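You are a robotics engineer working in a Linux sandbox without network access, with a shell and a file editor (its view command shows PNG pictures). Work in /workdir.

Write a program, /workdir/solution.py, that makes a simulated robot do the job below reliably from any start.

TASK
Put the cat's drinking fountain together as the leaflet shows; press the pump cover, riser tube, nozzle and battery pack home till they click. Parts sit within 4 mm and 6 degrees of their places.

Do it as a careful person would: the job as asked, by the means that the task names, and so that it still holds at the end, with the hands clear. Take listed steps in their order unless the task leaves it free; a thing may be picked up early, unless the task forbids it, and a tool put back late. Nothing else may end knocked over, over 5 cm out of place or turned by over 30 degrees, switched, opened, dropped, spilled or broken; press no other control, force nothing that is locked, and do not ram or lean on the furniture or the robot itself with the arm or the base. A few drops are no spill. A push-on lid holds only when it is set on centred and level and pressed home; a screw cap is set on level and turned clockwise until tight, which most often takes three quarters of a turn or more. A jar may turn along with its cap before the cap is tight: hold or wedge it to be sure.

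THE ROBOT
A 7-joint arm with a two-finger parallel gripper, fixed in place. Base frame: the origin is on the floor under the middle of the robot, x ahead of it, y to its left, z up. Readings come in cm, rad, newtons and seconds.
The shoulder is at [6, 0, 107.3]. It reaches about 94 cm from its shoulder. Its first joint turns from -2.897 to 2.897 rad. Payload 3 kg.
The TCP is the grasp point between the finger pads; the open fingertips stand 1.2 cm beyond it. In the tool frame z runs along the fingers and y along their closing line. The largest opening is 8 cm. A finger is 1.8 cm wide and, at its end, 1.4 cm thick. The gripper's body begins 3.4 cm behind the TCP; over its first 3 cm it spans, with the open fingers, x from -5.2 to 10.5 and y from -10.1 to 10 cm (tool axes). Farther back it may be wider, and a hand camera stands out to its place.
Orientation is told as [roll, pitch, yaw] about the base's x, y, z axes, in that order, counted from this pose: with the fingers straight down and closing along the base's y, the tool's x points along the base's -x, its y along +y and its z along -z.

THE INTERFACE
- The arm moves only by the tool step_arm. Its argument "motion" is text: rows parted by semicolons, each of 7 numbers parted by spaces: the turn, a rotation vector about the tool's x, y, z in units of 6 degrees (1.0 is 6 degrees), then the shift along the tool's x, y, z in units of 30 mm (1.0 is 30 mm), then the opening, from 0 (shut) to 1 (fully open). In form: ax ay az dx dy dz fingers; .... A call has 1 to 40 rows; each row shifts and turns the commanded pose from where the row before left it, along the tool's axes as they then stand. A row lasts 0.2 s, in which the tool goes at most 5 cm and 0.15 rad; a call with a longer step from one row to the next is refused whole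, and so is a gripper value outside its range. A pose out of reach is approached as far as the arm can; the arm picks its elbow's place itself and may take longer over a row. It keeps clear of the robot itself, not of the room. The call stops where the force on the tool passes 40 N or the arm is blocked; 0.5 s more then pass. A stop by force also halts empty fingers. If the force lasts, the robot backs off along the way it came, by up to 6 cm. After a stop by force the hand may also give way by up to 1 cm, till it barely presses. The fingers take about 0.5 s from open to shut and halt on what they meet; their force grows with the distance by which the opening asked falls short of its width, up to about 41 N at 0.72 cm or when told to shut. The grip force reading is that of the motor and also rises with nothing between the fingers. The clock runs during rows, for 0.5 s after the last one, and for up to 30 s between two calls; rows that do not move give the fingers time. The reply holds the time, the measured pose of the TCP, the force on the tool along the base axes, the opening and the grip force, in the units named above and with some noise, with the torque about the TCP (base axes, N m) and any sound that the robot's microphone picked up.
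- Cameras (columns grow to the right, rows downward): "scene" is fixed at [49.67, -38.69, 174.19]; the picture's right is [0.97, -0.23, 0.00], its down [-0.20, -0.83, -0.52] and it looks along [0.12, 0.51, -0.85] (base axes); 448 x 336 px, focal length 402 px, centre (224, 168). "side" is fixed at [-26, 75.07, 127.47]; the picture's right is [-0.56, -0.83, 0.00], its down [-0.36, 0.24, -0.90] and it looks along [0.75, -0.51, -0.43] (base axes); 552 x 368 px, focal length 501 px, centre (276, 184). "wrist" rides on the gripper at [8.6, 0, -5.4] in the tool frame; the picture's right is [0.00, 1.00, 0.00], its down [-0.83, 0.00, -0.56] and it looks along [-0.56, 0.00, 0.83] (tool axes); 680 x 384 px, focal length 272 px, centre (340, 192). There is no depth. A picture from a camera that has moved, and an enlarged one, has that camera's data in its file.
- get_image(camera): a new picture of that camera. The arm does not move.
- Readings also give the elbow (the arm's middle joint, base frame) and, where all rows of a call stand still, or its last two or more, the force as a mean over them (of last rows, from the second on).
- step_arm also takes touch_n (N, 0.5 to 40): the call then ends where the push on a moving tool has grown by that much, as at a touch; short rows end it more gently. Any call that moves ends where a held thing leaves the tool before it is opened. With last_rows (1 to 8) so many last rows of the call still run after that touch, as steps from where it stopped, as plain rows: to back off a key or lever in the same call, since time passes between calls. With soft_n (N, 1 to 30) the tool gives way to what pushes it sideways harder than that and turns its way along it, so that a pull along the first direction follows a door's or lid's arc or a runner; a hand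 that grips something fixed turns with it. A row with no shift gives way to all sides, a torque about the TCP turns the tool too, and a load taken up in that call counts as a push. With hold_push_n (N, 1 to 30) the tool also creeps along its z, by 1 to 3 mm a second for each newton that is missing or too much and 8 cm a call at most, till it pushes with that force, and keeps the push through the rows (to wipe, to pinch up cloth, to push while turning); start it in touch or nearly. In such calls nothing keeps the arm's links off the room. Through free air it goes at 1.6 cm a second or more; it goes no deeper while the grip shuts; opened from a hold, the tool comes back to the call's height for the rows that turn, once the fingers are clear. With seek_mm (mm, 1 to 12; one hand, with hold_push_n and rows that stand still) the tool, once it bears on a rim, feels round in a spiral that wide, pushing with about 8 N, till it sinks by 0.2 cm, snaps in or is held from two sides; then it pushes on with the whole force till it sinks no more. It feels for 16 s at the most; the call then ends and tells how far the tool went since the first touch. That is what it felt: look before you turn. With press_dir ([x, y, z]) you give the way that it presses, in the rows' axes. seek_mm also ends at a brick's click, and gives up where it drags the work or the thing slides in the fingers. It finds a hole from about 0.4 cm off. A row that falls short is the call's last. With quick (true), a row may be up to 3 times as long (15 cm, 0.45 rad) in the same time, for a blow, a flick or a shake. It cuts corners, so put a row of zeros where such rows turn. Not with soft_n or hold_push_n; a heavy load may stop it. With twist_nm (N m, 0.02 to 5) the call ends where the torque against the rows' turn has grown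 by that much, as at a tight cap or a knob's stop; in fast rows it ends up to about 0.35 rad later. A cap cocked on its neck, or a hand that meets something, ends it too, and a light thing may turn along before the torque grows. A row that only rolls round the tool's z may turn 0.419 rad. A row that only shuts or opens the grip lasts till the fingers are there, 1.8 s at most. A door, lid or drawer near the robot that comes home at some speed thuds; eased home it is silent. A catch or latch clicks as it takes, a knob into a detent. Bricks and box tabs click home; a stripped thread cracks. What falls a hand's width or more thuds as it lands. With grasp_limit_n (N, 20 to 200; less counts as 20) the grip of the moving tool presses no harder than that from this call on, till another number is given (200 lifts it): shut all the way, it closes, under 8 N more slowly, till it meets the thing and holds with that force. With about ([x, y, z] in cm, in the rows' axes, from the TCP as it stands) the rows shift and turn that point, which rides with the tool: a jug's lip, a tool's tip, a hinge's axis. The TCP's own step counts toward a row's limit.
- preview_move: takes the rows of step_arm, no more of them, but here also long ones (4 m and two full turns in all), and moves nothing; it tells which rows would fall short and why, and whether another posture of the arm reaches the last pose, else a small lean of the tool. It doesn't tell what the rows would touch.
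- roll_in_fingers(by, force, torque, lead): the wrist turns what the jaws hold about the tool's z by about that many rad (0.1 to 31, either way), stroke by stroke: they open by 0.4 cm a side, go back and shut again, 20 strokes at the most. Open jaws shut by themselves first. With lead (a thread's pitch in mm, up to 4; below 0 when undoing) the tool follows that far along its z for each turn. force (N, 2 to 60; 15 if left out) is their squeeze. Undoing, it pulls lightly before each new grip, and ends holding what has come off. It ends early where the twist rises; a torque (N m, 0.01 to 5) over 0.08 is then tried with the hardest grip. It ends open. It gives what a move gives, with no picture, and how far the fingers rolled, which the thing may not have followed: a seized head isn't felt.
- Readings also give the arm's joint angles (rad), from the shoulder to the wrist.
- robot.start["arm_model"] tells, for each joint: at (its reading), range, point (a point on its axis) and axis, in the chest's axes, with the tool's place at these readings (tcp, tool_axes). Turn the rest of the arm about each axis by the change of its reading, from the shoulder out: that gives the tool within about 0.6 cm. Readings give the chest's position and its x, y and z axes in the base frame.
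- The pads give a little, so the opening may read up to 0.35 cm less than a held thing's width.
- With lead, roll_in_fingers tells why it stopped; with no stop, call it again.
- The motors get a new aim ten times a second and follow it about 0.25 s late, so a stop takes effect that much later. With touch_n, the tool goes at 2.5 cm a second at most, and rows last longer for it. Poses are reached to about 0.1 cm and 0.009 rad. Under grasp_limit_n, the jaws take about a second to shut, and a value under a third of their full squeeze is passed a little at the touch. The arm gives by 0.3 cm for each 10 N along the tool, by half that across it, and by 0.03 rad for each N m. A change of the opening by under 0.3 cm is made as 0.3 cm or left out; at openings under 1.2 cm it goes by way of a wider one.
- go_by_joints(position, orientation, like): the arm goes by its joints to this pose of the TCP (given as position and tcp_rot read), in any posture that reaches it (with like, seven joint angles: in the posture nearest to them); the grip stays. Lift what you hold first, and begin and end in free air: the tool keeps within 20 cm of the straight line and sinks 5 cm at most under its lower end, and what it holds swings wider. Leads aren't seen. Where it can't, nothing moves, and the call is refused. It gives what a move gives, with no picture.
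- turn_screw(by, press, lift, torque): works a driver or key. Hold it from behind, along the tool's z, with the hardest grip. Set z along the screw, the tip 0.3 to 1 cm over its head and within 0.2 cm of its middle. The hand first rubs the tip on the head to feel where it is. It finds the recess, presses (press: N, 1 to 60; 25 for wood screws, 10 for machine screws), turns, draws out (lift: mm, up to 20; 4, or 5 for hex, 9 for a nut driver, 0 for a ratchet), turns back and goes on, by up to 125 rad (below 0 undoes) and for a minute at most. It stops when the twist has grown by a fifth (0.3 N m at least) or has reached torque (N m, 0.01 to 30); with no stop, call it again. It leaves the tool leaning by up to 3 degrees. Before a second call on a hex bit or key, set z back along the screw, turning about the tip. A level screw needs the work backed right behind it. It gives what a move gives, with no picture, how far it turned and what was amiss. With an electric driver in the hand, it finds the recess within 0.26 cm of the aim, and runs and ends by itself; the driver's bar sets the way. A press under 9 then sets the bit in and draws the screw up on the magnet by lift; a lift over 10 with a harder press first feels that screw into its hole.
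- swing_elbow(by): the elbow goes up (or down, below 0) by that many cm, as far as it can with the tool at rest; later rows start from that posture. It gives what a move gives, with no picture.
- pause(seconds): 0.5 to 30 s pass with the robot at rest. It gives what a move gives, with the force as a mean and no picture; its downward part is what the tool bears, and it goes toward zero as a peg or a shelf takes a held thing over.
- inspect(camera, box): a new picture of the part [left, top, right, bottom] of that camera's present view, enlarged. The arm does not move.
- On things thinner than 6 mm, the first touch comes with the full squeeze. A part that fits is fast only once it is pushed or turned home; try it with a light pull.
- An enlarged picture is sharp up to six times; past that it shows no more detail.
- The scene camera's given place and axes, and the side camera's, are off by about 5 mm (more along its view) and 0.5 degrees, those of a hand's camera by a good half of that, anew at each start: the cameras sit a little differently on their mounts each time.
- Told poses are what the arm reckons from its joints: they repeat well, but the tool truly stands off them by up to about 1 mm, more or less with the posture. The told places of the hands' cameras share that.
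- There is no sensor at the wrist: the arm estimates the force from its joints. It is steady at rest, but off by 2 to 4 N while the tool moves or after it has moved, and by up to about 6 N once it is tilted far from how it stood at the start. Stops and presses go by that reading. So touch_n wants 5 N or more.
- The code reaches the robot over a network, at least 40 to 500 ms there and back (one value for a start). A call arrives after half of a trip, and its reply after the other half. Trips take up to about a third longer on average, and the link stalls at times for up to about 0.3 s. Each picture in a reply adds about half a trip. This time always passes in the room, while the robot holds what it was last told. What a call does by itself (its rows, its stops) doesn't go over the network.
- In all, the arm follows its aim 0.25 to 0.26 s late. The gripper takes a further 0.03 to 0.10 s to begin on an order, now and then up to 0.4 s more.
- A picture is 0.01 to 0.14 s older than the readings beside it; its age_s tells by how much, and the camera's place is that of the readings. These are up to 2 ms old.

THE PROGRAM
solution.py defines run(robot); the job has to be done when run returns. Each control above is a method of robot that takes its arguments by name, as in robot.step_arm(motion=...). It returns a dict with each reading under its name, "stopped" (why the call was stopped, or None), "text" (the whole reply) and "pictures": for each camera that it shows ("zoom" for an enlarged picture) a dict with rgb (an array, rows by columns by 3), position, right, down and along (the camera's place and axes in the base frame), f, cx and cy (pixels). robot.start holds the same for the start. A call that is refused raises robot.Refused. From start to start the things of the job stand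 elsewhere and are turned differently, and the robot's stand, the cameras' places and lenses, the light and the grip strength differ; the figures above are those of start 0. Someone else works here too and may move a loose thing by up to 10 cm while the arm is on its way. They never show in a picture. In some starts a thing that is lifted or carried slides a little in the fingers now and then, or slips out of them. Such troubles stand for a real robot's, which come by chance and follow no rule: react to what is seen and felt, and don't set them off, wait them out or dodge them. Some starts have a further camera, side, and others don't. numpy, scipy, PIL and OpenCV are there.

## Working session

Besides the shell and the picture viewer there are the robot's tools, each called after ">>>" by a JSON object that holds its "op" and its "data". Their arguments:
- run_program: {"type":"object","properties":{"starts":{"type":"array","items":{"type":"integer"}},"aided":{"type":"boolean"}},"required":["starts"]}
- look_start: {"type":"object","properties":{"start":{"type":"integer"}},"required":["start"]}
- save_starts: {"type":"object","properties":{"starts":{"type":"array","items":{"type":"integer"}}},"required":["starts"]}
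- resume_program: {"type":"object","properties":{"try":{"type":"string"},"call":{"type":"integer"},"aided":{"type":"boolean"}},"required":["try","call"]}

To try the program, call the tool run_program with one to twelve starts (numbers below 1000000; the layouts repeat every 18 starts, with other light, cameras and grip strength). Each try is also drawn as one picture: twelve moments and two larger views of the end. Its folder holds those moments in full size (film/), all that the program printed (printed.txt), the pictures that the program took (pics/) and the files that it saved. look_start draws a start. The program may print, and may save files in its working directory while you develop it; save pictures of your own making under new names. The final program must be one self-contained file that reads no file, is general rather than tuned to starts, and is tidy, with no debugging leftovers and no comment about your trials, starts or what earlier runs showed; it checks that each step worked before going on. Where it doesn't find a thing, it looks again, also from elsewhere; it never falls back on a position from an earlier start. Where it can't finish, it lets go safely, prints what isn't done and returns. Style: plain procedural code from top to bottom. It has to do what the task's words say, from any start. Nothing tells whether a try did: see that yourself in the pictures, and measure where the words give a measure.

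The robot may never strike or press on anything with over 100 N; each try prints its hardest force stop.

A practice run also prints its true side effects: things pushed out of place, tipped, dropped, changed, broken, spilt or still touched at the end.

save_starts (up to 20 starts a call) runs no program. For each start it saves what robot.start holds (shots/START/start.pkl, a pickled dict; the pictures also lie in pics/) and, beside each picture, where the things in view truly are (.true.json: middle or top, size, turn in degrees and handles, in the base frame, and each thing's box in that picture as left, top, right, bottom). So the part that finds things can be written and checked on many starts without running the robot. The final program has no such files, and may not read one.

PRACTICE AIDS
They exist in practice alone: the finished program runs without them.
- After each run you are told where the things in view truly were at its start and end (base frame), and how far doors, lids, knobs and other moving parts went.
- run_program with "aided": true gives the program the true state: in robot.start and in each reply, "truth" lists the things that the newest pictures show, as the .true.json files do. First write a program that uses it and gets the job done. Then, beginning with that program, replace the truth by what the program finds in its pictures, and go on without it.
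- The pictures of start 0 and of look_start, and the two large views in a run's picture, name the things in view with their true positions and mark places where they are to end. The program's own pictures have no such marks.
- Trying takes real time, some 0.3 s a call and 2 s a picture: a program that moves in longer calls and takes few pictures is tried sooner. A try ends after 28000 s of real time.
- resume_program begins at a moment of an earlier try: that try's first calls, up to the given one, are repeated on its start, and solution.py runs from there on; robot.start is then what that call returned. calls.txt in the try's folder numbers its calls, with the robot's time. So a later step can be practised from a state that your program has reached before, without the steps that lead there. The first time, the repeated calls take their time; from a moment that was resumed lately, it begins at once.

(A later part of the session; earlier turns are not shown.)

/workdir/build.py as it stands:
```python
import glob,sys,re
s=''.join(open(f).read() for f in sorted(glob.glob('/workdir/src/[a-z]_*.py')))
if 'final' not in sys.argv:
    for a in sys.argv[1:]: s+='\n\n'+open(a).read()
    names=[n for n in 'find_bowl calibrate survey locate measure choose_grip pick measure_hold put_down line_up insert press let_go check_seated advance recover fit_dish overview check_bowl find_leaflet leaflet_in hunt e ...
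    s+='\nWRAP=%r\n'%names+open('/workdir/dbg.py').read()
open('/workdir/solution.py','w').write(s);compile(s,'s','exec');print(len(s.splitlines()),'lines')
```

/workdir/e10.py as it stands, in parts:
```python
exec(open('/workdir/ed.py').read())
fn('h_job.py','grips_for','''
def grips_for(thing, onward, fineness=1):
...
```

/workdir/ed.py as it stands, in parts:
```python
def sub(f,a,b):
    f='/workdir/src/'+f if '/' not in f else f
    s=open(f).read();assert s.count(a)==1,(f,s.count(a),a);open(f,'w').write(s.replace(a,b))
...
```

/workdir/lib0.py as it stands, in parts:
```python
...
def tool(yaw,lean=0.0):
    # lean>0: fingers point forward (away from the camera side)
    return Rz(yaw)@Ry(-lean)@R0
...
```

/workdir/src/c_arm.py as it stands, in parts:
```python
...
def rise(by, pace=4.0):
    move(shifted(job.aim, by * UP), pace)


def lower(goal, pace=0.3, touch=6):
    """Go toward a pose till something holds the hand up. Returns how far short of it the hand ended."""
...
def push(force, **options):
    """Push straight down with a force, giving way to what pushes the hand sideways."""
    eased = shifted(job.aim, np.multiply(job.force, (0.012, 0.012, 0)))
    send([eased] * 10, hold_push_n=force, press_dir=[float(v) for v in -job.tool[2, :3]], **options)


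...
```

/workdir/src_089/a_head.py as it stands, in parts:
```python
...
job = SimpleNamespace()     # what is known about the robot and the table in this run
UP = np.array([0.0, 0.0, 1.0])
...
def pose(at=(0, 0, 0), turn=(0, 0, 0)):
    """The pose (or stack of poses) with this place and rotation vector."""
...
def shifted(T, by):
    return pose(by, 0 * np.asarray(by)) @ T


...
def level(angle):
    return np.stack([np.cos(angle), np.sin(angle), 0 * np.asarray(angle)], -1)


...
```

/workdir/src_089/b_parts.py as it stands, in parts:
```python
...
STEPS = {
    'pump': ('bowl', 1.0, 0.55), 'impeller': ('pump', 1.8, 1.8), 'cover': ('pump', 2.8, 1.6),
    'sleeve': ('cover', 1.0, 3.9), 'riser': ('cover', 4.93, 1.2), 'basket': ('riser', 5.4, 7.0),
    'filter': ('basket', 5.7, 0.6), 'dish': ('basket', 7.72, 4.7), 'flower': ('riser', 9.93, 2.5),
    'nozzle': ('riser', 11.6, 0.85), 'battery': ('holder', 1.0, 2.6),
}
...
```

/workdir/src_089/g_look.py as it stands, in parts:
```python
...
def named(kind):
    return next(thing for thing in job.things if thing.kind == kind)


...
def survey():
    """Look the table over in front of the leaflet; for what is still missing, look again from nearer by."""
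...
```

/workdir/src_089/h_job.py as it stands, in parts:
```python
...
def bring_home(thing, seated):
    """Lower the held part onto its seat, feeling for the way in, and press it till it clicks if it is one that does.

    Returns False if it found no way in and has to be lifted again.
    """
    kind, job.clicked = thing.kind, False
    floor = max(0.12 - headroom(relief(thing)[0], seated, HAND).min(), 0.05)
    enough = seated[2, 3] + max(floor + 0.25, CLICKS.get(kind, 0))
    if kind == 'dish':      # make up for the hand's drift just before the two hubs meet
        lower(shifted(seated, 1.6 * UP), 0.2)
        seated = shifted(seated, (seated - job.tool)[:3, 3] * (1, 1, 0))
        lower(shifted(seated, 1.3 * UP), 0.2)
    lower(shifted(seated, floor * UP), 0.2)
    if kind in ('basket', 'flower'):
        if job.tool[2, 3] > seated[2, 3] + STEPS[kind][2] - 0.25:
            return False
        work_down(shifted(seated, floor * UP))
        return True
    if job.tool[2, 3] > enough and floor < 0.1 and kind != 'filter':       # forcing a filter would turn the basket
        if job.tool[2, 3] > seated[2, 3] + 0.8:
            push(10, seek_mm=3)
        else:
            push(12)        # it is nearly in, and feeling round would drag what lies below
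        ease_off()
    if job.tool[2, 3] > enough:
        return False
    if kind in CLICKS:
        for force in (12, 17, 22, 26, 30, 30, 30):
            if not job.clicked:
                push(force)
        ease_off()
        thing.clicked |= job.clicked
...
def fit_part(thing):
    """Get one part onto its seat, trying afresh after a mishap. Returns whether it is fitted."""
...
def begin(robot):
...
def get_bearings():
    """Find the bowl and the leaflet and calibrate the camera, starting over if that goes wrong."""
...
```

```bash
cd /workdir && cat ds.py && cat src/b_parts.py | head -120 && ls runs | tail -5 && python3 ds.py 2>&1 | tail -50
```

```text
import glob,re,sys,pickle,numpy as np
rows=[]
for D in sorted(glob.glob('/workdir/runs/0[789]*_start*')):
    try: L=open(D+'/log.txt').read().split('\n')
    except: continue
    for i,l in enumerate(L):
        if '>bring_home dish' in l:
            j=i+1
            while j<len(L) and not re.search(r'= (True|False)|!',L[j]): j+=1
            seg=L[i+1:j]
            fb=[x for x in L[:i] if re.search(r'fit#\d+ basket',x)]
            fd=[x for x in L[:i] if re.search(r'fit#\d+ dish',x)]
            if not fb or not fd or 'ERR' not in fb[-1] or 'ERR' not in fd[-1]: continue
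            eb=np.array(eval(re.search(r'ERR (\[.*?\])',fb[-1]).group(1)));ed=np.array(eval(re.search(r'ERR (\[.*?\])',fd[-1]).group(1)))
            q=re.search(r' q(\S+)',fb[-1]).group(1)
            m=re.search(r'\[([^\]]*)\] \[([^\]]*)\] F',seg[0]);rot=eval(m.group(2))
            print(D[-11:].lstrip('/'),'lean %.2f'%rot[1],'q',q,'rel',(eb-ed)[:2].round(2),'%.2f'%np.linalg.norm((eb-ed)[:2]),'n',len(seg),'SEEK' if any('seek_mm' in s for s in seg) else 'push' if any('hold_push' in s for s in seg) else '','LIMIT' if any('its limit' in s for s in seg) else '',L[j].split()[-1])


# ---------------------------------------------------------------- the parts, each standing on its origin

POCKETS = 4.5 * level(np.pi / 2 + np.arange(3) * 2 * np.pi / 3)
SHAPES = {
    'bowl': [lathe((0, 0), (8.5, 0), (8.5, 8.4), (8.15, 8.4), (8.0, 8.25), (8.0, 5.4), (7.2, 5.4), (7.2, 1), (0, 1)),
             lathe((1.8, 1), (2.1, 1), (2.1, 1.55), (1.95, 1.55), (1.8, 1.4))],
    'holder': [block(1.7, 2.8, 3.6, 0.4), wires(*rectangle(1.17, 2.17, 3.6), *rectangle(1.05, 2.05, 3.48))],
    'pump': [lathe((0, 0), (1.7, 0), (1.7, 2.6), (0.68, 2.6), (0.56, 2.45), (0.56, 0.8), (0, 0.8))],
    'impeller': [lathe((0, 0), (0.48, 0), (0.48, 1.7), (0.9, 1.7), (0.9, 1.8), (0.22, 1.8), (0.22, 2.6), (0, 2.6)),
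                 wires(*[apply(pose(turn=k * np.pi / 3 * UP), np.array([(0.22, y, 2.6), (0.9, y, 2.6)]))
                         for k in range(6) for y in (-0.055, 0.055)])],
    'cover': [lathe((0, 0), (2.0, 0), (2.0, 2.1), (0.48, 2.1), (0.48, 3.0), (0.36, 3.3), (0, 3.3))],
    'sleeve': [lathe((2.13, 0), (2.8, 0), (2.8, 3.4), (2.13, 3.4))],
    'riser': [lathe((0.5, 0), (1.2, 0), (1.2, 0.3), (0.71, 0.3), (0.71, 7.2), (0.62, 7.5), (0.5, 7.5))],
    'basket': [lathe((0.85, 0), (7.87, 0), (7.87, 1.5), (7.6, 1.5), (7.6, 0.3), (1.12, 0.3), (1.12, 3.4), (0.85, 3.4))]
    + [lathe((2.29, 0.3), (2.58, 0.3), (2.58, 0.9), (2.44, 0.9), (2.29, 0.77), at=pocket) for pocket in POCKETS],
    'filter': [lathe((0, 0), (2.08, 0), (2.2, 0.13), (2.2, 1.45), (2.06, 1.6), (0, 1.6))],
    'dish': [lathe((1.17, 0), (7.8, 0), (7.8, 0.7), (8.7, 0.7), (8.7, 0.9), (7.63, 0.9), (7.45, 0.2), (1.5, 0.2),
                   (1.5, 2.2), (1.17, 2.2))],
    'flower': [lathe((0.76, 0), (1.3, 0), (1.3, 1.0), (2.75, 1.0), (2.75, 1.5), (0.76, 1.5))],
    'nozzle': [lathe((0.18, 0), (1.1, 0), (1.1, 1.2), (0.95, 1.48), (0.6, 1.7), (0.18, 1.72))],
    'battery': [block(1, 2, 6.18, 0.3), wires(*rectangle(0.6, 1.4, 6.2))],
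    'block': [block(2.2, 2.2, 1.6, 0.1)],
}
FINGER_EDGES = [wires(*[((x0, side * y0, z0), (x1, side * y1, z1)) for side in (-1, 1) for x0, y0, z0, x1, y1, z1 in (
    (0.88, 4.2, 0.955, 0.88, 4.9, 0.955), (0.88, 4.96, 0.85, 0.88, 4.96, -0.45),
    (0.7, 4.87, -0.55, -0.8, 4.87, -0.55), (-0.895, 4.2, -0.55, -0.895, 4.8, -0.55))])]

# How far a part that is not round may stand turned from how it is thought to.
TURNING = {'impeller': 0.55, 'basket': 0.1, 'battery': 0.15, 'holder': 0.05}

FALLEN = 0.75       # a part that tilts by more than this has to be stood up first

# How the two long parts lie on the table, with their tops toward +x.
LYING = {'riser': pose((-3.75, 0, 1.2), (0, 1.64, 0)), 'battery': pose((-3.1, 0, 1.0), (0, np.pi / 2, 0))}

# Colours against the table's, as ranges of log red/green, log blue/green, log brightness and contrast.
COLOURS = {
    'grey': ((-0.05, 0.05), (-0.05, 0.05), (-0.7, 0.15), (0, 0.05)),
    'table': ((-0.055, 0.055), (-0.055, 0.055), (-0.5, 0.3), (0, 0.035)),
    'steel': ((-0.07, 0.09), (-0.08, 0.07), (-0.35, 0.13), (0, 9)),
    'pale': ((-0.06, 0.07), (-0.07, 0.06), (-0.12, 2), (0, 9)),
    'white': ((-0.06, 0.07), (-0.07, 0.06), (0.1, 2), (0, 9)),
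    'spoked': ((-0.07, 0.08), (-0.08, 0.07), (-0.3, 2), (0.035, 9)),
    'black': ((-0.06, 0.06), (-0.03, 0.1), (-3, -0.3), (0, 9)),
    'speckled': ((0, 0.3), (-0.45, -0.02), (-3, -0.25), (0, 9)),
    'pale blue': ((-0.28, -0.08), (0.03, 0.2), (-0.8, 0.5), (0, 9)),
    'blue': ((-0.6, -0.2), (0.3, 0.8), (-1.5, 0.3), (0, 9)),
    'orange': ((0.38, 0.9), (-1.1, -0.3), (-1, 0.3), (0, 9)),
    'pink': ((0.22, 0.55), (0.03, 0.25), (-0.5, 0.6), (0, 9)),
    'yellow': ((0.06, 0.3), (-1.5, -0.5), (-0.8, 0.4), (0, 9)),
    'green': ((-1, -0.35), (-0.3, 0), (-1.5, 0.2), (0, 9)),
    'wood': ((0.12, 0.33), (-0.55, -0.2), (-0.5, 0.4), (0, 9)),
}


def ring(radius, z, count=10):
    return radius * level(np.arange(count) * 2 * np.pi / count) + z * UP


def patch(x, y, z):
    return np.array([(i * x, j * y, z) for i in (0, -1, -0.5, 0.5, 1) for j in (-1, 1)])


# Each loose thing on the table: its colour, points of its top that show it, and the radius that it covers.
LOOKS = {
    'dish': ('steel', ring(4.5, 0.2), 8.7),
    'basket': ('pale', ring(6.2, 0.4), 7.85),
    'sleeve': ('blue', ring(2.46, 3.4), 2.8),
    'flower': ('pink', ring(1.8, 1.5), 2.75),
    'battery': ('green', patch(2.5, 1.4, 2.0), 3.7),
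    'cover': ('orange', ring(1.3, 2.1), 2.0),
    'nozzle': ('yellow', ring(0.6, 1.6), 1.1),
    'filter': ('speckled', ring(1.3, 1.6), 2.2),
    'pump': ('black', ring(1.2, 2.6), 1.7),
    'block': ('wood', ring(1.5, 1.6), 3.1),
    'riser': ('white', patch(3.0, 0.25, 1.2), 3.9),
    'impeller': ('spoked', ring(0.55, 2.3), 0.9),
}

# The leaflet leans back from the middle of its lower edge: half its width, its run, height and depth.
LEAFLET = SimpleNamespace(half=21.0, run=13.5, height=26.5, depth=19.3)

# How a standing part is held: the height of the fingertips above its foot, and its width there.
# The second grip serves to move a part that is hard to get at.
GRIPS = {
    'pump': ((2.12, 3.4), (0.9, 3.4)), 'impeller': ((2.05, 1.8), (1.3, 1.8)), 'cover': ((2.2, 0.96), (0.7, 4.0)),
    'sleeve': ((2.4, 5.6), (1.5, 5.6)), 'riser': ((4.1, 1.4),) * 2, 'basket': ((1.6, 2.2), (2.6, 2.2)),
    'filter': ((0.85, 4.4), (0.5, 4.4)), 'dish': ((0.8, 3.0),) * 2, 'flower': ((0.6, 5.5),) * 2,
    'nozzle': ((0.3, 2.2),) * 2, 'battery': ((4.6, 4.0),) * 2,
}
FOAM_OPENING = 5.25     # the sleeve is held lightly, so that it stays nearly round

# How a part that has fallen over is held: how far from its foot, and its width there.
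WAISTS = {'pump': (1.7, 3.4), 'impeller': (2.05, 1.8), 'cover': (1.3, 4.0), 'sleeve': (2.3, 5.6), 'riser': (5.95, 1.4),
          'filter': (0.9, 4.4), 'flower': (1.25, 5.5), 'nozzle': (0.8, 2.2), 'battery': (5.3, 4.0)}

# The leaflet's steps in their order: what a part goes onto, its seat's height above the table,
# and how far above the seat the two first meet.
STEPS = {
    'pump': ('bowl', 1.0, 0.55), 'impeller': ('pump', 1.8, 1.8), 'cover': ('pump', 2.8, 1.6),
    'sleeve': ('cover', 1.0, 3.9), 'riser': ('cover', 4.93, 1.2), 'basket': ('riser', 5.4, 7.0),
    'filter': ('basket', 5.7, 0.6), 'dish': ('basket', 7.72, 4.7), 'flower': ('riser', 9.93, 2.5),
    'nozzle': ('riser', 11.6, 0.85), 'battery': ('holder', 1.0, 2.6),
}
# The parts that click home, and from how far above their seats they have to be pressed.
CLICKS = {'cover': 0.6, 'riser': 0.6, 'nozzle': 0.9, 'battery': 1.4}
WIDE = ('basket', 'dish')
END_FOR_END = pose((0, 0, 6.2), (np.pi, 0, 0))      # the battery the other way round
HOLDER = pose((10.4, 0, 0))
089_start76
089_start78
089_start79
089_start80
089_start81
075_start32 lean -0.00 q 0.53 rel [0.03 0.08] 0.09 n 3 SEEK  True
075_start33 lean -0.45 q 0.45 rel [-0.08  0.04] 0.09 n 3 SEEK  True
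075_start36 lean -0.46 q 0.48 rel [0.03 0.09] 0.09 n 1   True
075_start37 lean -0.45 q 0.46 rel [0. 0.] 0.00 n 3 SEEK  True
075_start38 lean 0.00 q 0.56 rel [ 0.16 -0.05] 0.17 n 2 SEEK  True
075_start38 lean 0.00 q 0.56 rel [ 0.08 -0.02] 0.08 n 1   True
075_start39 lean -0.45 q 0.49 rel [0.03 0.  ] 0.03 n 3 SEEK  True
078_start40 lean -0.45 q 0.45 rel [0.06 0.06] 0.08 n 3 SEEK  True
078_start41 lean -0.15 q 0.57 rel [0.01 0.02] 0.02 n 1   True
078_start42 lean -0.45 q 0.57 rel [0.01 0.05] 0.05 n 1   True
078_start43 lean 0.00 q 0.62 rel [0.   0.04] 0.04 n 3 SEEK  True
078_start44 lean -0.15 q 0.50 rel [-0.01 -0.02] 0.02 n 1   True
078_start45 lean -0.15 q 0.56 rel [-0.06  0.02] 0.06 n 1   True
078_start46 lean -0.15 q 0.62 rel [-0.05 -0.09] 0.10 n 1   True
078_start47 lean -0.15 q 0.64 rel [0.02 0.1 ] 0.10 n 3 SEEK  True
081_start48 lean -0.45 q 0.44 rel [-0.08  0.04] 0.09 n 2   True
081_start49 lean -0.46 q 0.56 rel [-0.02 -0.07] 0.07 n 3 SEEK  True
081_start50 lean -0.00 q 0.60 rel [-0.01 -0.04] 0.04 n 3 SEEK  True
081_start51 lean -0.45 q 0.47 rel [0.02 0.1 ] 0.10 n 3 SEEK  True
081_start52 lean -0.30 q 0.52 rel [-0.04  0.08] 0.09 n 1   True
081_start53 lean -0.45 q 0.45 rel [ 0.   -0.07] 0.07 n 3 SEEK  True
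081_start54 lean -0.45 q 0.43 rel [0.09 0.01] 0.09 n 3 SEEK  True
081_start55 lean -0.45 q 0.42 rel [0.1  0.13] 0.16 n 1   True
082_start51 lean 0.44 q 0.53 rel [-0.07  0.03] 0.08 n 2   True
082_start56 lean 0.00 q 0.61 rel [0.07 0.04] 0.08 n 1   True
082_start57 lean -0.45 q 0.58 rel [0.02 0.03] 0.04 n 3 SEEK  True
082_start58 lean -0.45 q 0.49 rel [0.   0.07] 0.07 n 1   True
082_start59 lean -0.15 q 0.53 rel [ 0.   -0.04] 0.04 n 3 SEEK  True
082_start60 lean -0.45 q 0.57 rel [ 0.05 -0.02] 0.05 n 3 SEEK  True
082_start61 lean 0.00 q 0.66 rel [-0.06  0.05] 0.08 n 1   True
082_start62 lean -0.16 q 0.56 rel [-0.01  0.01] 0.01 n 1   True
087_start75 lean -0.46 q 0.45 rel [ 0.06 -0.08] 0.10 n 3 SEEK  True
087_start76 lean -0.45 q 0.42 rel [-0.01  0.11] 0.11 n 3 SEEK LIMIT True
087_start77 lean -0.15 q 0.60 rel [-0.01 -0.02] 0.02 n 1   True
087_start78 lean -0.45 q 0.58 rel [0.04 0.1 ] 0.11 n 3 SEEK  True
087_start79 lean 0.00 q 0.56 rel [-0.03  0.1 ] 0.10 n 3 SEEK  True
087_start80 lean -0.15 q 0.54 rel [0.   0.04] 0.04 n 1   True
087_start81 lean -0.15 q 0.53 rel [ 0.02 -0.1 ] 0.10 n 2   True
087_start82 lean -0.15 q 0.59 rel [ 0.06 -0.08] 0.10 n 1   True
089_start75 lean -0.45 q 0.40 rel [-0.02  0.01] 0.02 n 3   True
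089_start75 lean -0.01 q 0.51 rel [-0.06 -0.01] 0.06 n 3   True
089_start76 lean -0.45 q 0.42 rel [0.01 0.1 ] 0.10 n 4   True
089_start76 lean -0.00 q 0.41 rel [0.13 0.1 ] 0.16 n 6 SEEK  True
089_start78 lean -0.45 q 0.59 rel [-0.08  0.03] 0.09 n 4   True
089_start78 lean -0.00 q 0.64 rel [-0.02  0.03] 0.04 n 5 SEEK  True
089_start79 lean 0.00 q 0.54 rel [0.04 0.04] 0.06 n 3   True
089_start79 lean -0.00 q 0.53 rel [-0.11  0.18] 0.21 n 5 SEEK  True
089_start80 lean -0.15 q 0.52 rel [-0.05  0.04] 0.06 n 3   True
089_start81 lean -0.15 q 0.52 rel [-0.02  0.  ] 0.02 n 3   True
089_start81 lean 0.00 q 0.53 rel [ 0.12 -0.15] 0.19 n 5 SEEK LIMIT True
```

```bash
cd /workdir && cat x_jd.py && cat dbg.py
```

```text
_let_go=let_go;_SS=dict(done=False)
def let_go():
    k=job.held.kind;_let_go()
    if k=='dish' and not _SS['done']: _SS['done']=True;job.jolted=True
def run(robot):
    begin(robot);get_bearings();survey()
    parts=[t for t in job.things if t.kind in STEPS]
    for thing in parts[:9]:
        if not fit_part(thing): return
    b=named('basket');keep=b.pose;x=named('bowl').pose[0,3]
    angle=0.25 if x<15 else 0 if x<28.7 else -0.25 if x<40 else 0.13 if x<58 else 0 if x<65 else -0.6
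    if angle:
        pick(b,*(choose_grip(b,True) or choose_grip(b,False)))
        move(keep@pose(turn=angle*UP)@inv(keep)@job.aim,0.5);let_go();b.pose=keep
    print('turned',angle,'result',fit_dish(named('dish')))


# ---- development logging
import pickle as _pk, time as _tm, traceback as _tb
_N={'cat fountain bowl':'bowl','fountain pump':'pump','impeller':'impeller','pump cover':'cover','foam sleeve':'sleeve','riser tube':'riser','filter basket':'basket','carbon filter':'filter','steel drinking dish':'dish','flower spout':'flower','nozzle':'nozzle','battery pack':'battery','small drying block':'block','fountain leaflet':'leaflet'}
_L=[];_P=[];_S=dict(truth=None,calls=0,stack=[])
def _log(*a): _L.append('%4d %6.1f '%(_S['calls'],_S.get('t',0))+' '*len(_S['stack'])+' '.join(np.array2string(x,precision=2,suppress_small=True,max_line_width=200) if isinstance(x,np.ndarray) else str(x) for x in a))
class _Rob:
    def __init__(s,r): s.r=r;s.start=r.start;s.Refused=r.Refused
    def __getattr__(s,n):
        def f(**k):
            _S['calls']+=1
            try: r=getattr(s.r,n)(**k)
            except s.r.Refused as e: _log('REFUSED',n,str(e)[:200]);raise
            if r.get('truth') and n in('get_image','inspect'):
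                _S['truth']=r['truth']
            if n=='step_arm':
                _S['t']=r['time']
                _log('step',k['motion'].count(';')+1,{a:b for a,b in k.items() if a not in('motion','press_dir')} or '',r['position'],r['tcp_rot'],'F',r['force'],'w',r['width'],r['finger_force'],r.get('heard') or '',(r['stopped'] or '')[:150],r['text'].replace('\n','|')[:260] if 'seek_mm' in k else '','Q',' '.join('%.1f'%v for v in r['joint angles']))
            if n in('go_by_joints','swing_elbow'): _log(n,r['position'],r['tcp_rot'],r['stopped'],'Q',r['joint angles'])
            if n=='preview_move' and 'fall short' in r['text']: _log('preview',r['text'][:260])
            return r
        return f
def _wrap(name):
    g=globals()[name]
    def f(*a,**k):
        _log('>'+name,*[x.kind for x in a if hasattr(x,'kind')]);_S['stack'].append(name)
        try: r=g(*a,**k)
        except RuntimeError as e: _log('!',e);raise
        except Exception as e: _log('!BUG',_tb.format_exc()[-600:].replace('\n','|'));print('BUG',repr(e));raise
        finally: _S['stack'].pop()
        if name=='choose_grip': _log('grip',a[1],None if r is None else (hand_values(a[0].pose@r[0]).round(2).tolist(),r[1:]))
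        if name=='calibrate': _log('cal',job.table,job.mount_error[:3,3],turn_of(job.mount_error)*1000,'offset',job.offset[:3,3],'bowl',named('bowl').pose[:3,3],np.degrees(turn_of(named('bowl').pose)[2]).round(1))
        if name=='survey': _log('stock',[(t.kind,None if t.pose is None else middle_of(t).round(1).tolist()[:2]) for t in job.things])
        if name in('measure','examine','hunt','bring_home'): _log('=',r)
        if name=='leaflet_in': _log('leaflet',r[0][:3,3],np.degrees(heading(r[0][:3,1])).round(),r[1])
        if name=='colour_peaks': _log('peaks',np.array(r))
        return r
    globals()[name]=f
for _n in WRAP: _wrap(_n)
_picture=picture
def picture(*a):
    p=_picture(*a);p.id=len(_P);p.truth=_S['truth']
    _P.append(dict(jpg=cv2.imencode('.png',p.rgb)[1],pose=p.pose,f=p.f,centre=p.centre,tool=p.tool,width=p.width,truth=p.truth,where='/'.join(_S['stack']),fits=[],table=job.table,middle=getattr(job,'middle',None),leaflet=job.leaflet,
        things=[(t.kind,t.pose,t.fitted) for t in job.things],held=job.held and job.held.kind,hold=job.hold,call=_S['calls']));return p
_fit=fit
def fit(pic,shape,T,reach,others=(),frame=None,spread=None):
    R,q=_fit(pic,shape,T,reach,others,frame,spread)
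    if 'pose_in' in _S['stack']: return R,q
    return _report(pic[-1],shape,T,R,q,reach,others,frame,spread)
_pose_in=pose_in
def pose_in(pics,thing,point,reach):
    R,q=_pose_in(pics,thing,point,reach);_P[pics[0].id]['examine']=(thing.kind,[p.id for p in pics],point,reach)
    for p in pics: _report(p,SHAPES[thing.kind],pose(point-centre_of(thing.kind)),R,q,reach,(),None,None,p is not pics[-1])
    return R,q
def _report(pic,shape,T,R,q,reach,others,frame,spread,quiet=False):
    kind=([k for k,v in SHAPES.items() if v[0] is shape[0]]+['fingers'])[0]
    err=''
    if pic.truth and kind in _N.values():
        h={'bowl':8.4,'block':1.6,'battery':6.2}.get(kind) or shape[0].outline[:,1].max()
        c=apply(R,np.array([[0,0,h/2]]))[0];t=[x for x in pic.truth if _N.get(x['name'])==kind]
        if t:
            t=min(t,key=lambda x:norm(x['centre']-c));tc=np.array(t['centre'])-(1.8*level(np.radians(t['yaw'])) if kind=='bowl' else 0)
            err='ERR %s tilt %.1f/%s'%(np.round(c-tc,2).tolist(),np.degrees(tilt_of(R)),t['tilt'])
    F=pic.tool if 'measure_hold' in _S['stack'] or kind=='fingers' else np.eye(4)
    if not quiet: _log('fit#%d'%pic.id,kind,'q%.2f'%q,'d',F[:3,:3].T@(R-T)[:3,3],np.degrees(F[:3,:3].T@turn_of(R@inv(T))).round(1),err)
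    _P[pic.id]['fits'].append(dict(kind=kind,n=len(shape),T0=T,T=R,q=q,reach=reach,frame=frame,spread=spread,others=[(([k for k,v in SHAPES.items() if v is s]+[None])[0],t) for s,t in others]))
    return R,q
_run=run
def run(robot):
    t=_tm.process_time()
    try: _run(_Rob(robot))
    except Exception: print(_tb.format_exc()[-1500:]);_log(_tb.format_exc())
    print('calls',_S['calls'],'pics',len(_P),'cpu %.0f'%(_tm.process_time()-t),'t',_S.get('t'))
    open('log.txt','w').write('\n'.join(_L)+'\n');_pk.dump(_P,open('pics.pkl','wb'))
```

```bash
cd /workdir && python3 - <<'E'
exec(open('ed.py').read())
sub('h_job.py','''    lower(shifted(seated, floor * UP), 0.2)
    if kind in ('basket', 'flower'):''','''    if kind == 'dish':      # make up for the hand's drift just before the two hubs meet
        lower(shifted(seated, 1.6 * UP), 0.2)
        seated = shifted(seated, (seated - job.tool)[:3, 3] * (1, 1, 0))
        lower(shifted(seated, 1.3 * UP), 0.2)
    lower(shifted(seated, floor * UP), 0.2)
    if kind in ('basket', 'flower'):''')
sub('h_job.py','''        if job.tool[2, 3] > seated[2, 3] + 0.8:
            push(10, seek_mm=3)
        else:
            push(12)        # it is nearly in, and feeling round would drag what lies below
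''','''        if job.tool[2, 3] < seated[2, 3] + 0.8:
            push(12)        # it is nearly in, and feeling round would drag what lies below
        elif kind != 'dish' or thing.mishaps > 1:       # so would the dish, which is better aimed afresh
            push(10, seek_mm=3)
''')
E
cat > x_da.py <<'E'
_ms=measure_seat
def measure_seat(thing,grip):
    _ms(thing,grip)
    if thing.kind=='dish':
        a=named('bowl').pose[0,3]*7.0;b=named('basket');b.pose=shifted(b.pose,0.17*level(a));print('offset',(0.17*level(a)).round(2))
def run(robot):
    begin(robot);get_bearings();survey()
    for thing in [t for t in job.things if t.kind in STEPS][:10]:
        if not fit_part(thing): print('failed',thing.kind);return
    rise(8);print('dish on')
E
python3 build.py x_da.py
```

```text
1838 lines
```

>>> {"op": "run_program", "data": {"starts": [75,76,78,79,80,81], "aided": true}}

```text
start 75: the program ran to its end; ended at 529 s after 413 calls; force stops 0; side effects: none; picture: runs/090_start75/film.png
truly, at the start (base frame, cm): cat fountain bowl middle [31.6, 54.0, 78.2], turned 2.0 degrees; fountain pump middle [-4.7, 36.8, 75.3], turned 93.0 degrees; impeller middle [12.3, 35.4, 75.3], turned -34.0 degrees; foam sleeve middle [13.7, 46.9, 75.7], turned 86.0 degrees; filter basket middle [-0.9, 61.1, 75.7], turned -178.0 degrees; carbon filter middle [28.8, 69.3, 74.8], turned 75.0 degrees; carbon filter middle [37.7, 36.7, 74.8], turned -70.0 degrees; carbon filter middle [54.9, 39.7, 74.8], turned -51.0 degrees; steel drinking dish middle [62.6, 61.9, 75.1], turned 93.0 degrees; flower spout middle [65.0, 38.5, 74.8], turned -121.0 degrees; pump cover middle [21.3, 37.8, 75.6], turned 46.0 degrees; riser tube middle [-15.4, 43.6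, 74.9], turned 44.0 degrees; nozzle middle [45.8, 57.0, 74.8], turned -88.0 degrees; battery pack middle [48.2, 42.6, 75.0], turned 91.0 degrees; small drying block middle [4.5, 42.8, 74.8], turned 0.0 degrees
truly, at the end (base frame, cm): cat fountain bowl middle [31.6, 54.0, 78.2], turned 2.0 degrees; fountain pump middle [29.9, 53.9, 76.3], turned 50.0 degrees; impeller middle [29.9, 53.9, 77.1], turned -58.0 degrees; foam sleeve middle [29.8, 53.9, 76.7], turned 60.0 degrees; filter basket middle [29.9, 53.9, 81.1], turned 122.0 degrees; carbon filter middle [26.1, 51.5, 80.6], turned 167.0 degrees; carbon filter middle [34.0, 51.7, 80.5], turned -158.0 degrees; carbon filter middle [29.8, 58.3, 80.5], turned 26.0 degrees; steel drinking dish middle [29.9, 53.9, 82.8], turned 94.0 degrees; flower spout middle [65.0, 38.5, 74.8], turned -121.0 degrees; pump cover middle [29.9, 53.9, 78.4], turned 33.0 degrees; riser tube middle [29.9, 53.9, 82.7], turned 92.0 degrees; nozzle middle [45.8, 57.0, 74.8], turned -88.0 degrees; battery pack middle [48.2, 42.6, 75.0], turned 91.0 degrees; fountain leaflet middle [29.2, 86.5, 87.3], turned 4.0 degrees; small drying block middle [4.5, 42.8, 74.8], turned 0.0 degrees
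offset [-0.13  0.11  0.  ]
dish on
calls 413 pics 86 cpu 37 t 529.3

start 76: the program ran to its end; ended at 593 s after 481 calls; force stops 0; side effects: none; picture: runs/090_start76/film.png
truly, at the start (base frame, cm): cat fountain bowl middle [11.3, 58.8, 78.2], turned 7.0 degrees; fountain pump middle [41.1, 52.0, 75.3], turned 2.0 degrees; impeller middle [30.5, 48.8, 75.3], turned -179.0 degrees; foam sleeve middle [21.7, 43.3, 75.7], turned -109.0 degrees; filter basket middle [-13.4, 61.8, 75.7], turned 123.0 degrees; carbon filter middle [36.9, 67.4, 74.8], turned -93.0 degrees; carbon filter middle [40.8, 45.9, 74.8], turned 17.0 degrees; carbon filter middle [65.5, 45.2, 74.8], turned 106.0 degrees; steel drinking dish middle [58.1, 65.8, 75.1], turned 4.0 degrees; flower spout middle [50.3, 40.8, 74.8], turned -78.0 degrees; pump cover middle [-6.6, 38.6, 75.6], turned -18.0 degrees; riser tube middle [7.0, 37.6, 74.9], turned 151.0 degrees; nozzle middle [42.1, 35.5, 74.8], turned -9.0 degrees; battery pack middle [71.2, 59.1, 75.0], turned 87.0 degrees
truly, at the end (base frame, cm): cat fountain bowl middle [11.3, 58.9, 78.2], turned 6.0 degrees; fountain pump middle [9.5, 58.7, 76.3], turned 17.0 degrees; impeller middle [9.6, 58.7, 77.1], turned -139.0 degrees; foam sleeve middle [9.5, 58.8, 76.7], turned -107.0 degrees; filter basket middle [9.5, 58.7, 81.1], turned 125.0 degrees; carbon filter middle [9.1, 63.3, 80.5], turned -56.0 degrees; carbon filter middle [5.9, 56.1, 80.6], turned -6.0 degrees; carbon filter middle [13.5, 56.9, 80.6], turned 53.0 degrees; steel drinking dish middle [9.5, 58.8, 82.8], turned 40.0 degrees; flower spout middle [50.3, 40.8, 74.8], turned -78.0 degrees; pump cover middle [9.5, 58.7, 78.4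], turned -22.0 degrees; riser tube middle [9.5, 58.7, 82.7], turned 89.0 degrees; nozzle middle [42.1, 35.5, 74.8], turned -9.0 degrees; battery pack middle [71.2, 59.1, 75.0], turned 87.0 degrees; small drying block middle [4.5, 42.8, 74.8], turned 0.0 degrees; fountain leaflet middle [25.2, 84.3, 87.3], turned -2.0 degrees
The pump: the fingers missed it.
offset [-0.16 -0.05  0.  ]
dish on
calls 481 pics 101 cpu 67 t 593.4

start 78: the program ran to its end; ended at 552 s after 450 calls; force stops 0; side effects: none; picture: runs/090_start78/film.png
truly, at the start (base frame, cm): cat fountain bowl middle [26.0, 50.1, 78.2], turned -175.0 degrees; fountain pump middle [30.6, 33.8, 75.3], turned 39.0 degrees; impeller middle [-1.2, 55.0, 75.3], turned -53.0 degrees; foam sleeve middle [-0.6, 45.6, 75.7], turned 16.0 degrees; filter basket middle [-6.9, 73.5, 75.7], turned -168.0 degrees; carbon filter middle [45.3, 56.3, 74.8], turned -16.0 degrees; carbon filter middle [49.7, 32.2, 74.8], turned 164.0 degrees; carbon filter middle [41.9, 47.6, 74.8], turned -25.0 degrees; steel drinking dish middle [69.9, 51.7, 75.1], turned -103.0 degrees; flower spout middle [60.6, 33.5, 74.8], turned -132.0 degrees; pump cover middle [-15.4, 43.0, 75.6], turned 74.0 degrees; riser tube middle [8.8, 60.6, 74.9], turned -119.0 degrees; nozzle middle [54.2, 61.4, 74.8], turned -123.0 degrees; battery pack middle [39.9, 35.2, 75.0], turned 104.0 degrees
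truly, at the end (base frame, cm): cat fountain bowl middle [26.0, 50.1, 78.2], turned -175.0 degrees; fountain pump middle [27.7, 50.2, 76.3], turned 43.0 degrees; impeller middle [27.7, 50.3, 77.1], turned -87.0 degrees; foam sleeve middle [27.7, 50.3, 76.7], turned -20.0 degrees; filter basket middle [27.7, 50.3, 81.1], turned -175.0 degrees; carbon filter middle [31.4, 53.0, 80.6], turned 169.0 degrees; steel drinking dish middle [27.7, 50.3, 82.8], turned -80.0 degrees; flower spout middle [60.6, 33.5, 74.8], turned -132.0 degrees; pump cover middle [27.7, 50.2, 78.4], turned 17.0 degrees; riser tube middle [27.7, 50.3, 82.7], turned 65.0 degrees; nozzle middle [54.2, 61.4, 74.8], turned -123.0 degrees; battery pack middle [39.9, 35.2, 75.0], turned 104.0 degrees; fountain leaflet middle [30.1, 80.2, 87.3], turned 3.0 degrees; small drying block middle [4.5, 37.8, 74.8], turned 0.0 degrees
offset [ 0.08 -0.15  0.  ]
dish on
calls 450 pics 95 cpu 43 t 552.0

start 79: the program ran to its end; ended at 799 s after 617 calls; force stops 0; side effects: none; picture: runs/090_start79/film.png
truly, at the start (base frame, cm): cat fountain bowl middle [55.2, 36.5, 78.2], turned 177.0 degrees; fountain pump middle [35.7, 52.1, 75.3], turned -17.0 degrees; impeller middle [38.1, 46.3, 75.3], turned 147.0 degrees; foam sleeve middle [32.3, 64.7, 75.7], turned -22.0 degrees; filter basket middle [60.8, 58.0, 75.7], turned 174.0 degrees; carbon filter middle [39.4, 13.4, 74.8], turned 3.0 degrees; carbon filter middle [39.4, 22.8, 74.8], turned -109.0 degrees; carbon filter middle [46.8, 13.3, 74.8], turned -22.0 degrees; steel drinking dish middle [68.9, -1.7, 75.1], turned -129.0 degrees; flower spout middle [56.1, 20.6, 74.8], turned 69.0 degrees; pump cover middle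 [37.2, 32.0, 75.6], turned -166.0 degrees; riser tube middle [44.0, 53.1, 74.9], turned 67.0 degrees; nozzle middle [71.4, 26.0, 74.8], turned -59.0 degrees; battery pack middle [52.0, -6.8, 75.0], turned 94.0 degrees
truly, at the end (base frame, cm): cat fountain bowl middle [55.2, 36.5, 78.2], turned 177.0 degrees; fountain pump middle [56.9, 36.4, 76.3], turned -36.0 degrees; impeller middle [56.8, 36.4, 77.1], turned 131.0 degrees; foam sleeve middle [57.0, 36.4, 76.7], turned -58.0 degrees; filter basket middle [56.8, 36.4, 81.1], turned 176.0 degrees; carbon filter middle [60.8, 38.5, 80.6], turned 14.0 degrees; carbon filter middle [56.5, 31.8, 80.7], turned -53.0 degrees; carbon filter middle [52.9, 38.9, 80.5], turned 140.0 degrees; steel drinking dish middle [56.8, 36.4, 82.8], turned -124.0 degrees; flower spout middle [56.1, 20.6, 74.8], turned 69.0 degrees; pump cover middle [56.8, 36.4, 78.5], turned -170.0 degrees; riser tube middle [56.8, 36.4, 82.7], turned 117.0 degrees; nozzle middle [71.4, 26.0, 74.8], turned -59.0 degrees; battery pack middle [52.0, -6.8, 75.0], turned 94.0 degrees; fountain leaflet middle [87.1, 43.2, 87.3], turned -87.0 degrees; small drying block middle [42.8, 60.5, 74.8], turned -90.0 degrees
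The filter: it slipped out of the fingers.
offset [-0.17  0.04  0.  ]
The dish: it would not go in.
offset [-0.17  0.04  0.  ]
The dish: it slipped out of the fingers.
offset [-0.17  0.04  0.  ]
dish on
calls 617 pics 128 cpu 73 t 798.6

start 80: the program ran to its end; ended at 575 s after 443 calls; force stops 0; side effects: none; picture: runs/090_start80/film.png
truly, at the start (base frame, cm): cat fountain bowl middle [72.6, 22.7, 78.2], turned 179.0 degrees; fountain pump middle [61.7, 39.2, 75.3], turned 68.0 degrees; impeller middle [55.0, 33.8, 75.3], turned -166.0 degrees; foam sleeve middle [44.7, 57.7, 75.7], turned -77.0 degrees; filter basket middle [61.1, 63.9, 75.7], turned -74.0 degrees; carbon filter middle [77.7, 4.3, 74.8], turned -19.0 degrees; carbon filter middle [66.2, 8.5, 74.8], turned 121.0 degrees; carbon filter middle [59.9, -7.2, 74.8], turned 77.0 degrees; steel drinking dish middle [84.2, -12.5, 75.1], turned -97.0 degrees; flower spout middle [53.5, 11.4, 74.8], turned 0.0 degrees; pump cover middle [57.0, 23.1, 75.6], turned 151.0 degrees; riser tube middle [77.8, 36.6, 74.9], turned -175.0 degrees; nozzle middle [61.4, -18.7, 74.8], turned -39.0 degrees; battery pack middle [54.1, 2.3, 75.0], turned -71.0 degrees; small drying block middle [52.8, 50.5, 74.8], turned -90.0 degrees
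truly, at the end (base frame, cm): cat fountain bowl middle [72.6, 22.7, 78.2], turned 179.0 degrees; fountain pump middle [74.4, 22.7, 76.3], turned 52.0 degrees; impeller middle [74.4, 22.7, 77.1], turned 171.0 degrees; foam sleeve middle [74.4, 22.7, 76.7], turned -121.0 degrees; filter basket middle [74.4, 22.6, 81.1], turned -60.0 degrees; carbon filter middle [78.3, 25.0, 80.5], turned 121.0 degrees; carbon filter middle [70.4, 24.9, 80.5], turned -119.0 degrees; steel drinking dish middle [74.5, 22.7, 82.8], turned -61.0 degrees; flower spout middle [53.5, 11.4, 74.8], turned 0.0 degrees; pump cover middle [74.4, 22.7, 78.4], turned 136.0 degrees; riser tube middle [74.4, 22.7, 82.7], turned -90.0 degrees; nozzle middle [61.4, -18.7, 74.8], turned -39.0 degrees; battery pack middle [54.1, 2.3, 75.0], turned -71.0 degrees; fountain leaflet middle [96.6, 31.4, 87.3], turned -87.0 degrees; small drying block middle [52.8, 50.5, 74.8], turned -90.0 degrees
offset [ 0.17 -0.04  0.  ]
dish on
calls 443 pics 92 cpu 44 t 575.2

start 81: the program ran to its end; ended at 627 s after 481 calls; force stops 0; side effects: none; picture: runs/090_start81/film.png
truly, at the start (base frame, cm): cat fountain bowl middle [58.9, -26.9, 78.2], turned -93.0 degrees; fountain pump middle [32.6, -14.1, 75.3], turned 125.0 degrees; impeller middle [29.2, 0.7, 75.3], turned 50.0 degrees; foam sleeve middle [42.1, 10.2, 75.7], turned 150.0 degrees; filter basket middle [60.1, -2.8, 75.7], turned -159.0 degrees; carbon filter middle [33.2, -38.6, 74.8], turned -101.0 degrees; carbon filter middle [32.0, -28.1, 74.8], turned -143.0 degrees; carbon filter middle [36.4, -58.9, 74.8], turned 70.0 degrees; steel drinking dish middle [61.7, -52.0, 75.1], turned -86.0 degrees; flower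 spout middle [32.0, -48.9, 74.8], turned -166.0 degrees; pump cover middle [43.9, -14.0, 75.6], turned 93.0 degrees; riser tube middle [40.6, 19.9, 74.9], turned 57.0 degrees; nozzle middle [44.7, -34.8, 74.8], turned -144.0 degrees; battery pack middle [41.5, -45.1, 75.0], turned -9.0 degrees
truly, at the end (base frame, cm): cat fountain bowl middle [58.9, -26.9, 78.2], turned -93.0 degrees; fountain pump middle [58.9, -25.2, 76.3], turned 118.0 degrees; impeller middle [58.9, -25.2, 77.1], turned 26.0 degrees; foam sleeve middle [59.1, -25.2, 76.7], turned 115.0 degrees; filter basket middle [58.9, -25.2, 81.1], turned 146.0 degrees; carbon filter middle [63.3, -25.6, 80.6], turned -45.0 degrees; carbon filter middle [56.3, -29.0, 80.5], turned 139.0 degrees; carbon filter middle [56.9, -21.3, 80.6], turned 66.0 degrees; steel drinking dish middle [58.8, -25.2, 82.8], turned -77.0 degrees; flower spout middle [32.0, -48.9, 74.8], turned -166.0 degrees; pump cover middle [58.9, -25.2, 78.4], turned 71.0 degrees; riser tube middle [58.9, -25.2, 82.7], turned -35.0 degrees; nozzle middle [44.7, -34.8, 74.8], turned -144.0 degrees; battery pack middle [41.5, -45.1, 75.0], turned -9.0 degrees; fountain leaflet middle [83.0, -29.0, 87.3], turned -89.0 degrees; small drying block middle [37.8, 0.5, 74.8], turned -90.0 degrees
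The sleeve: it slipped out of the fingers.
offset [-0.07 -0.15  0.  ]
dish on
calls 481 pics 99 cpu 58 t 626.7
```

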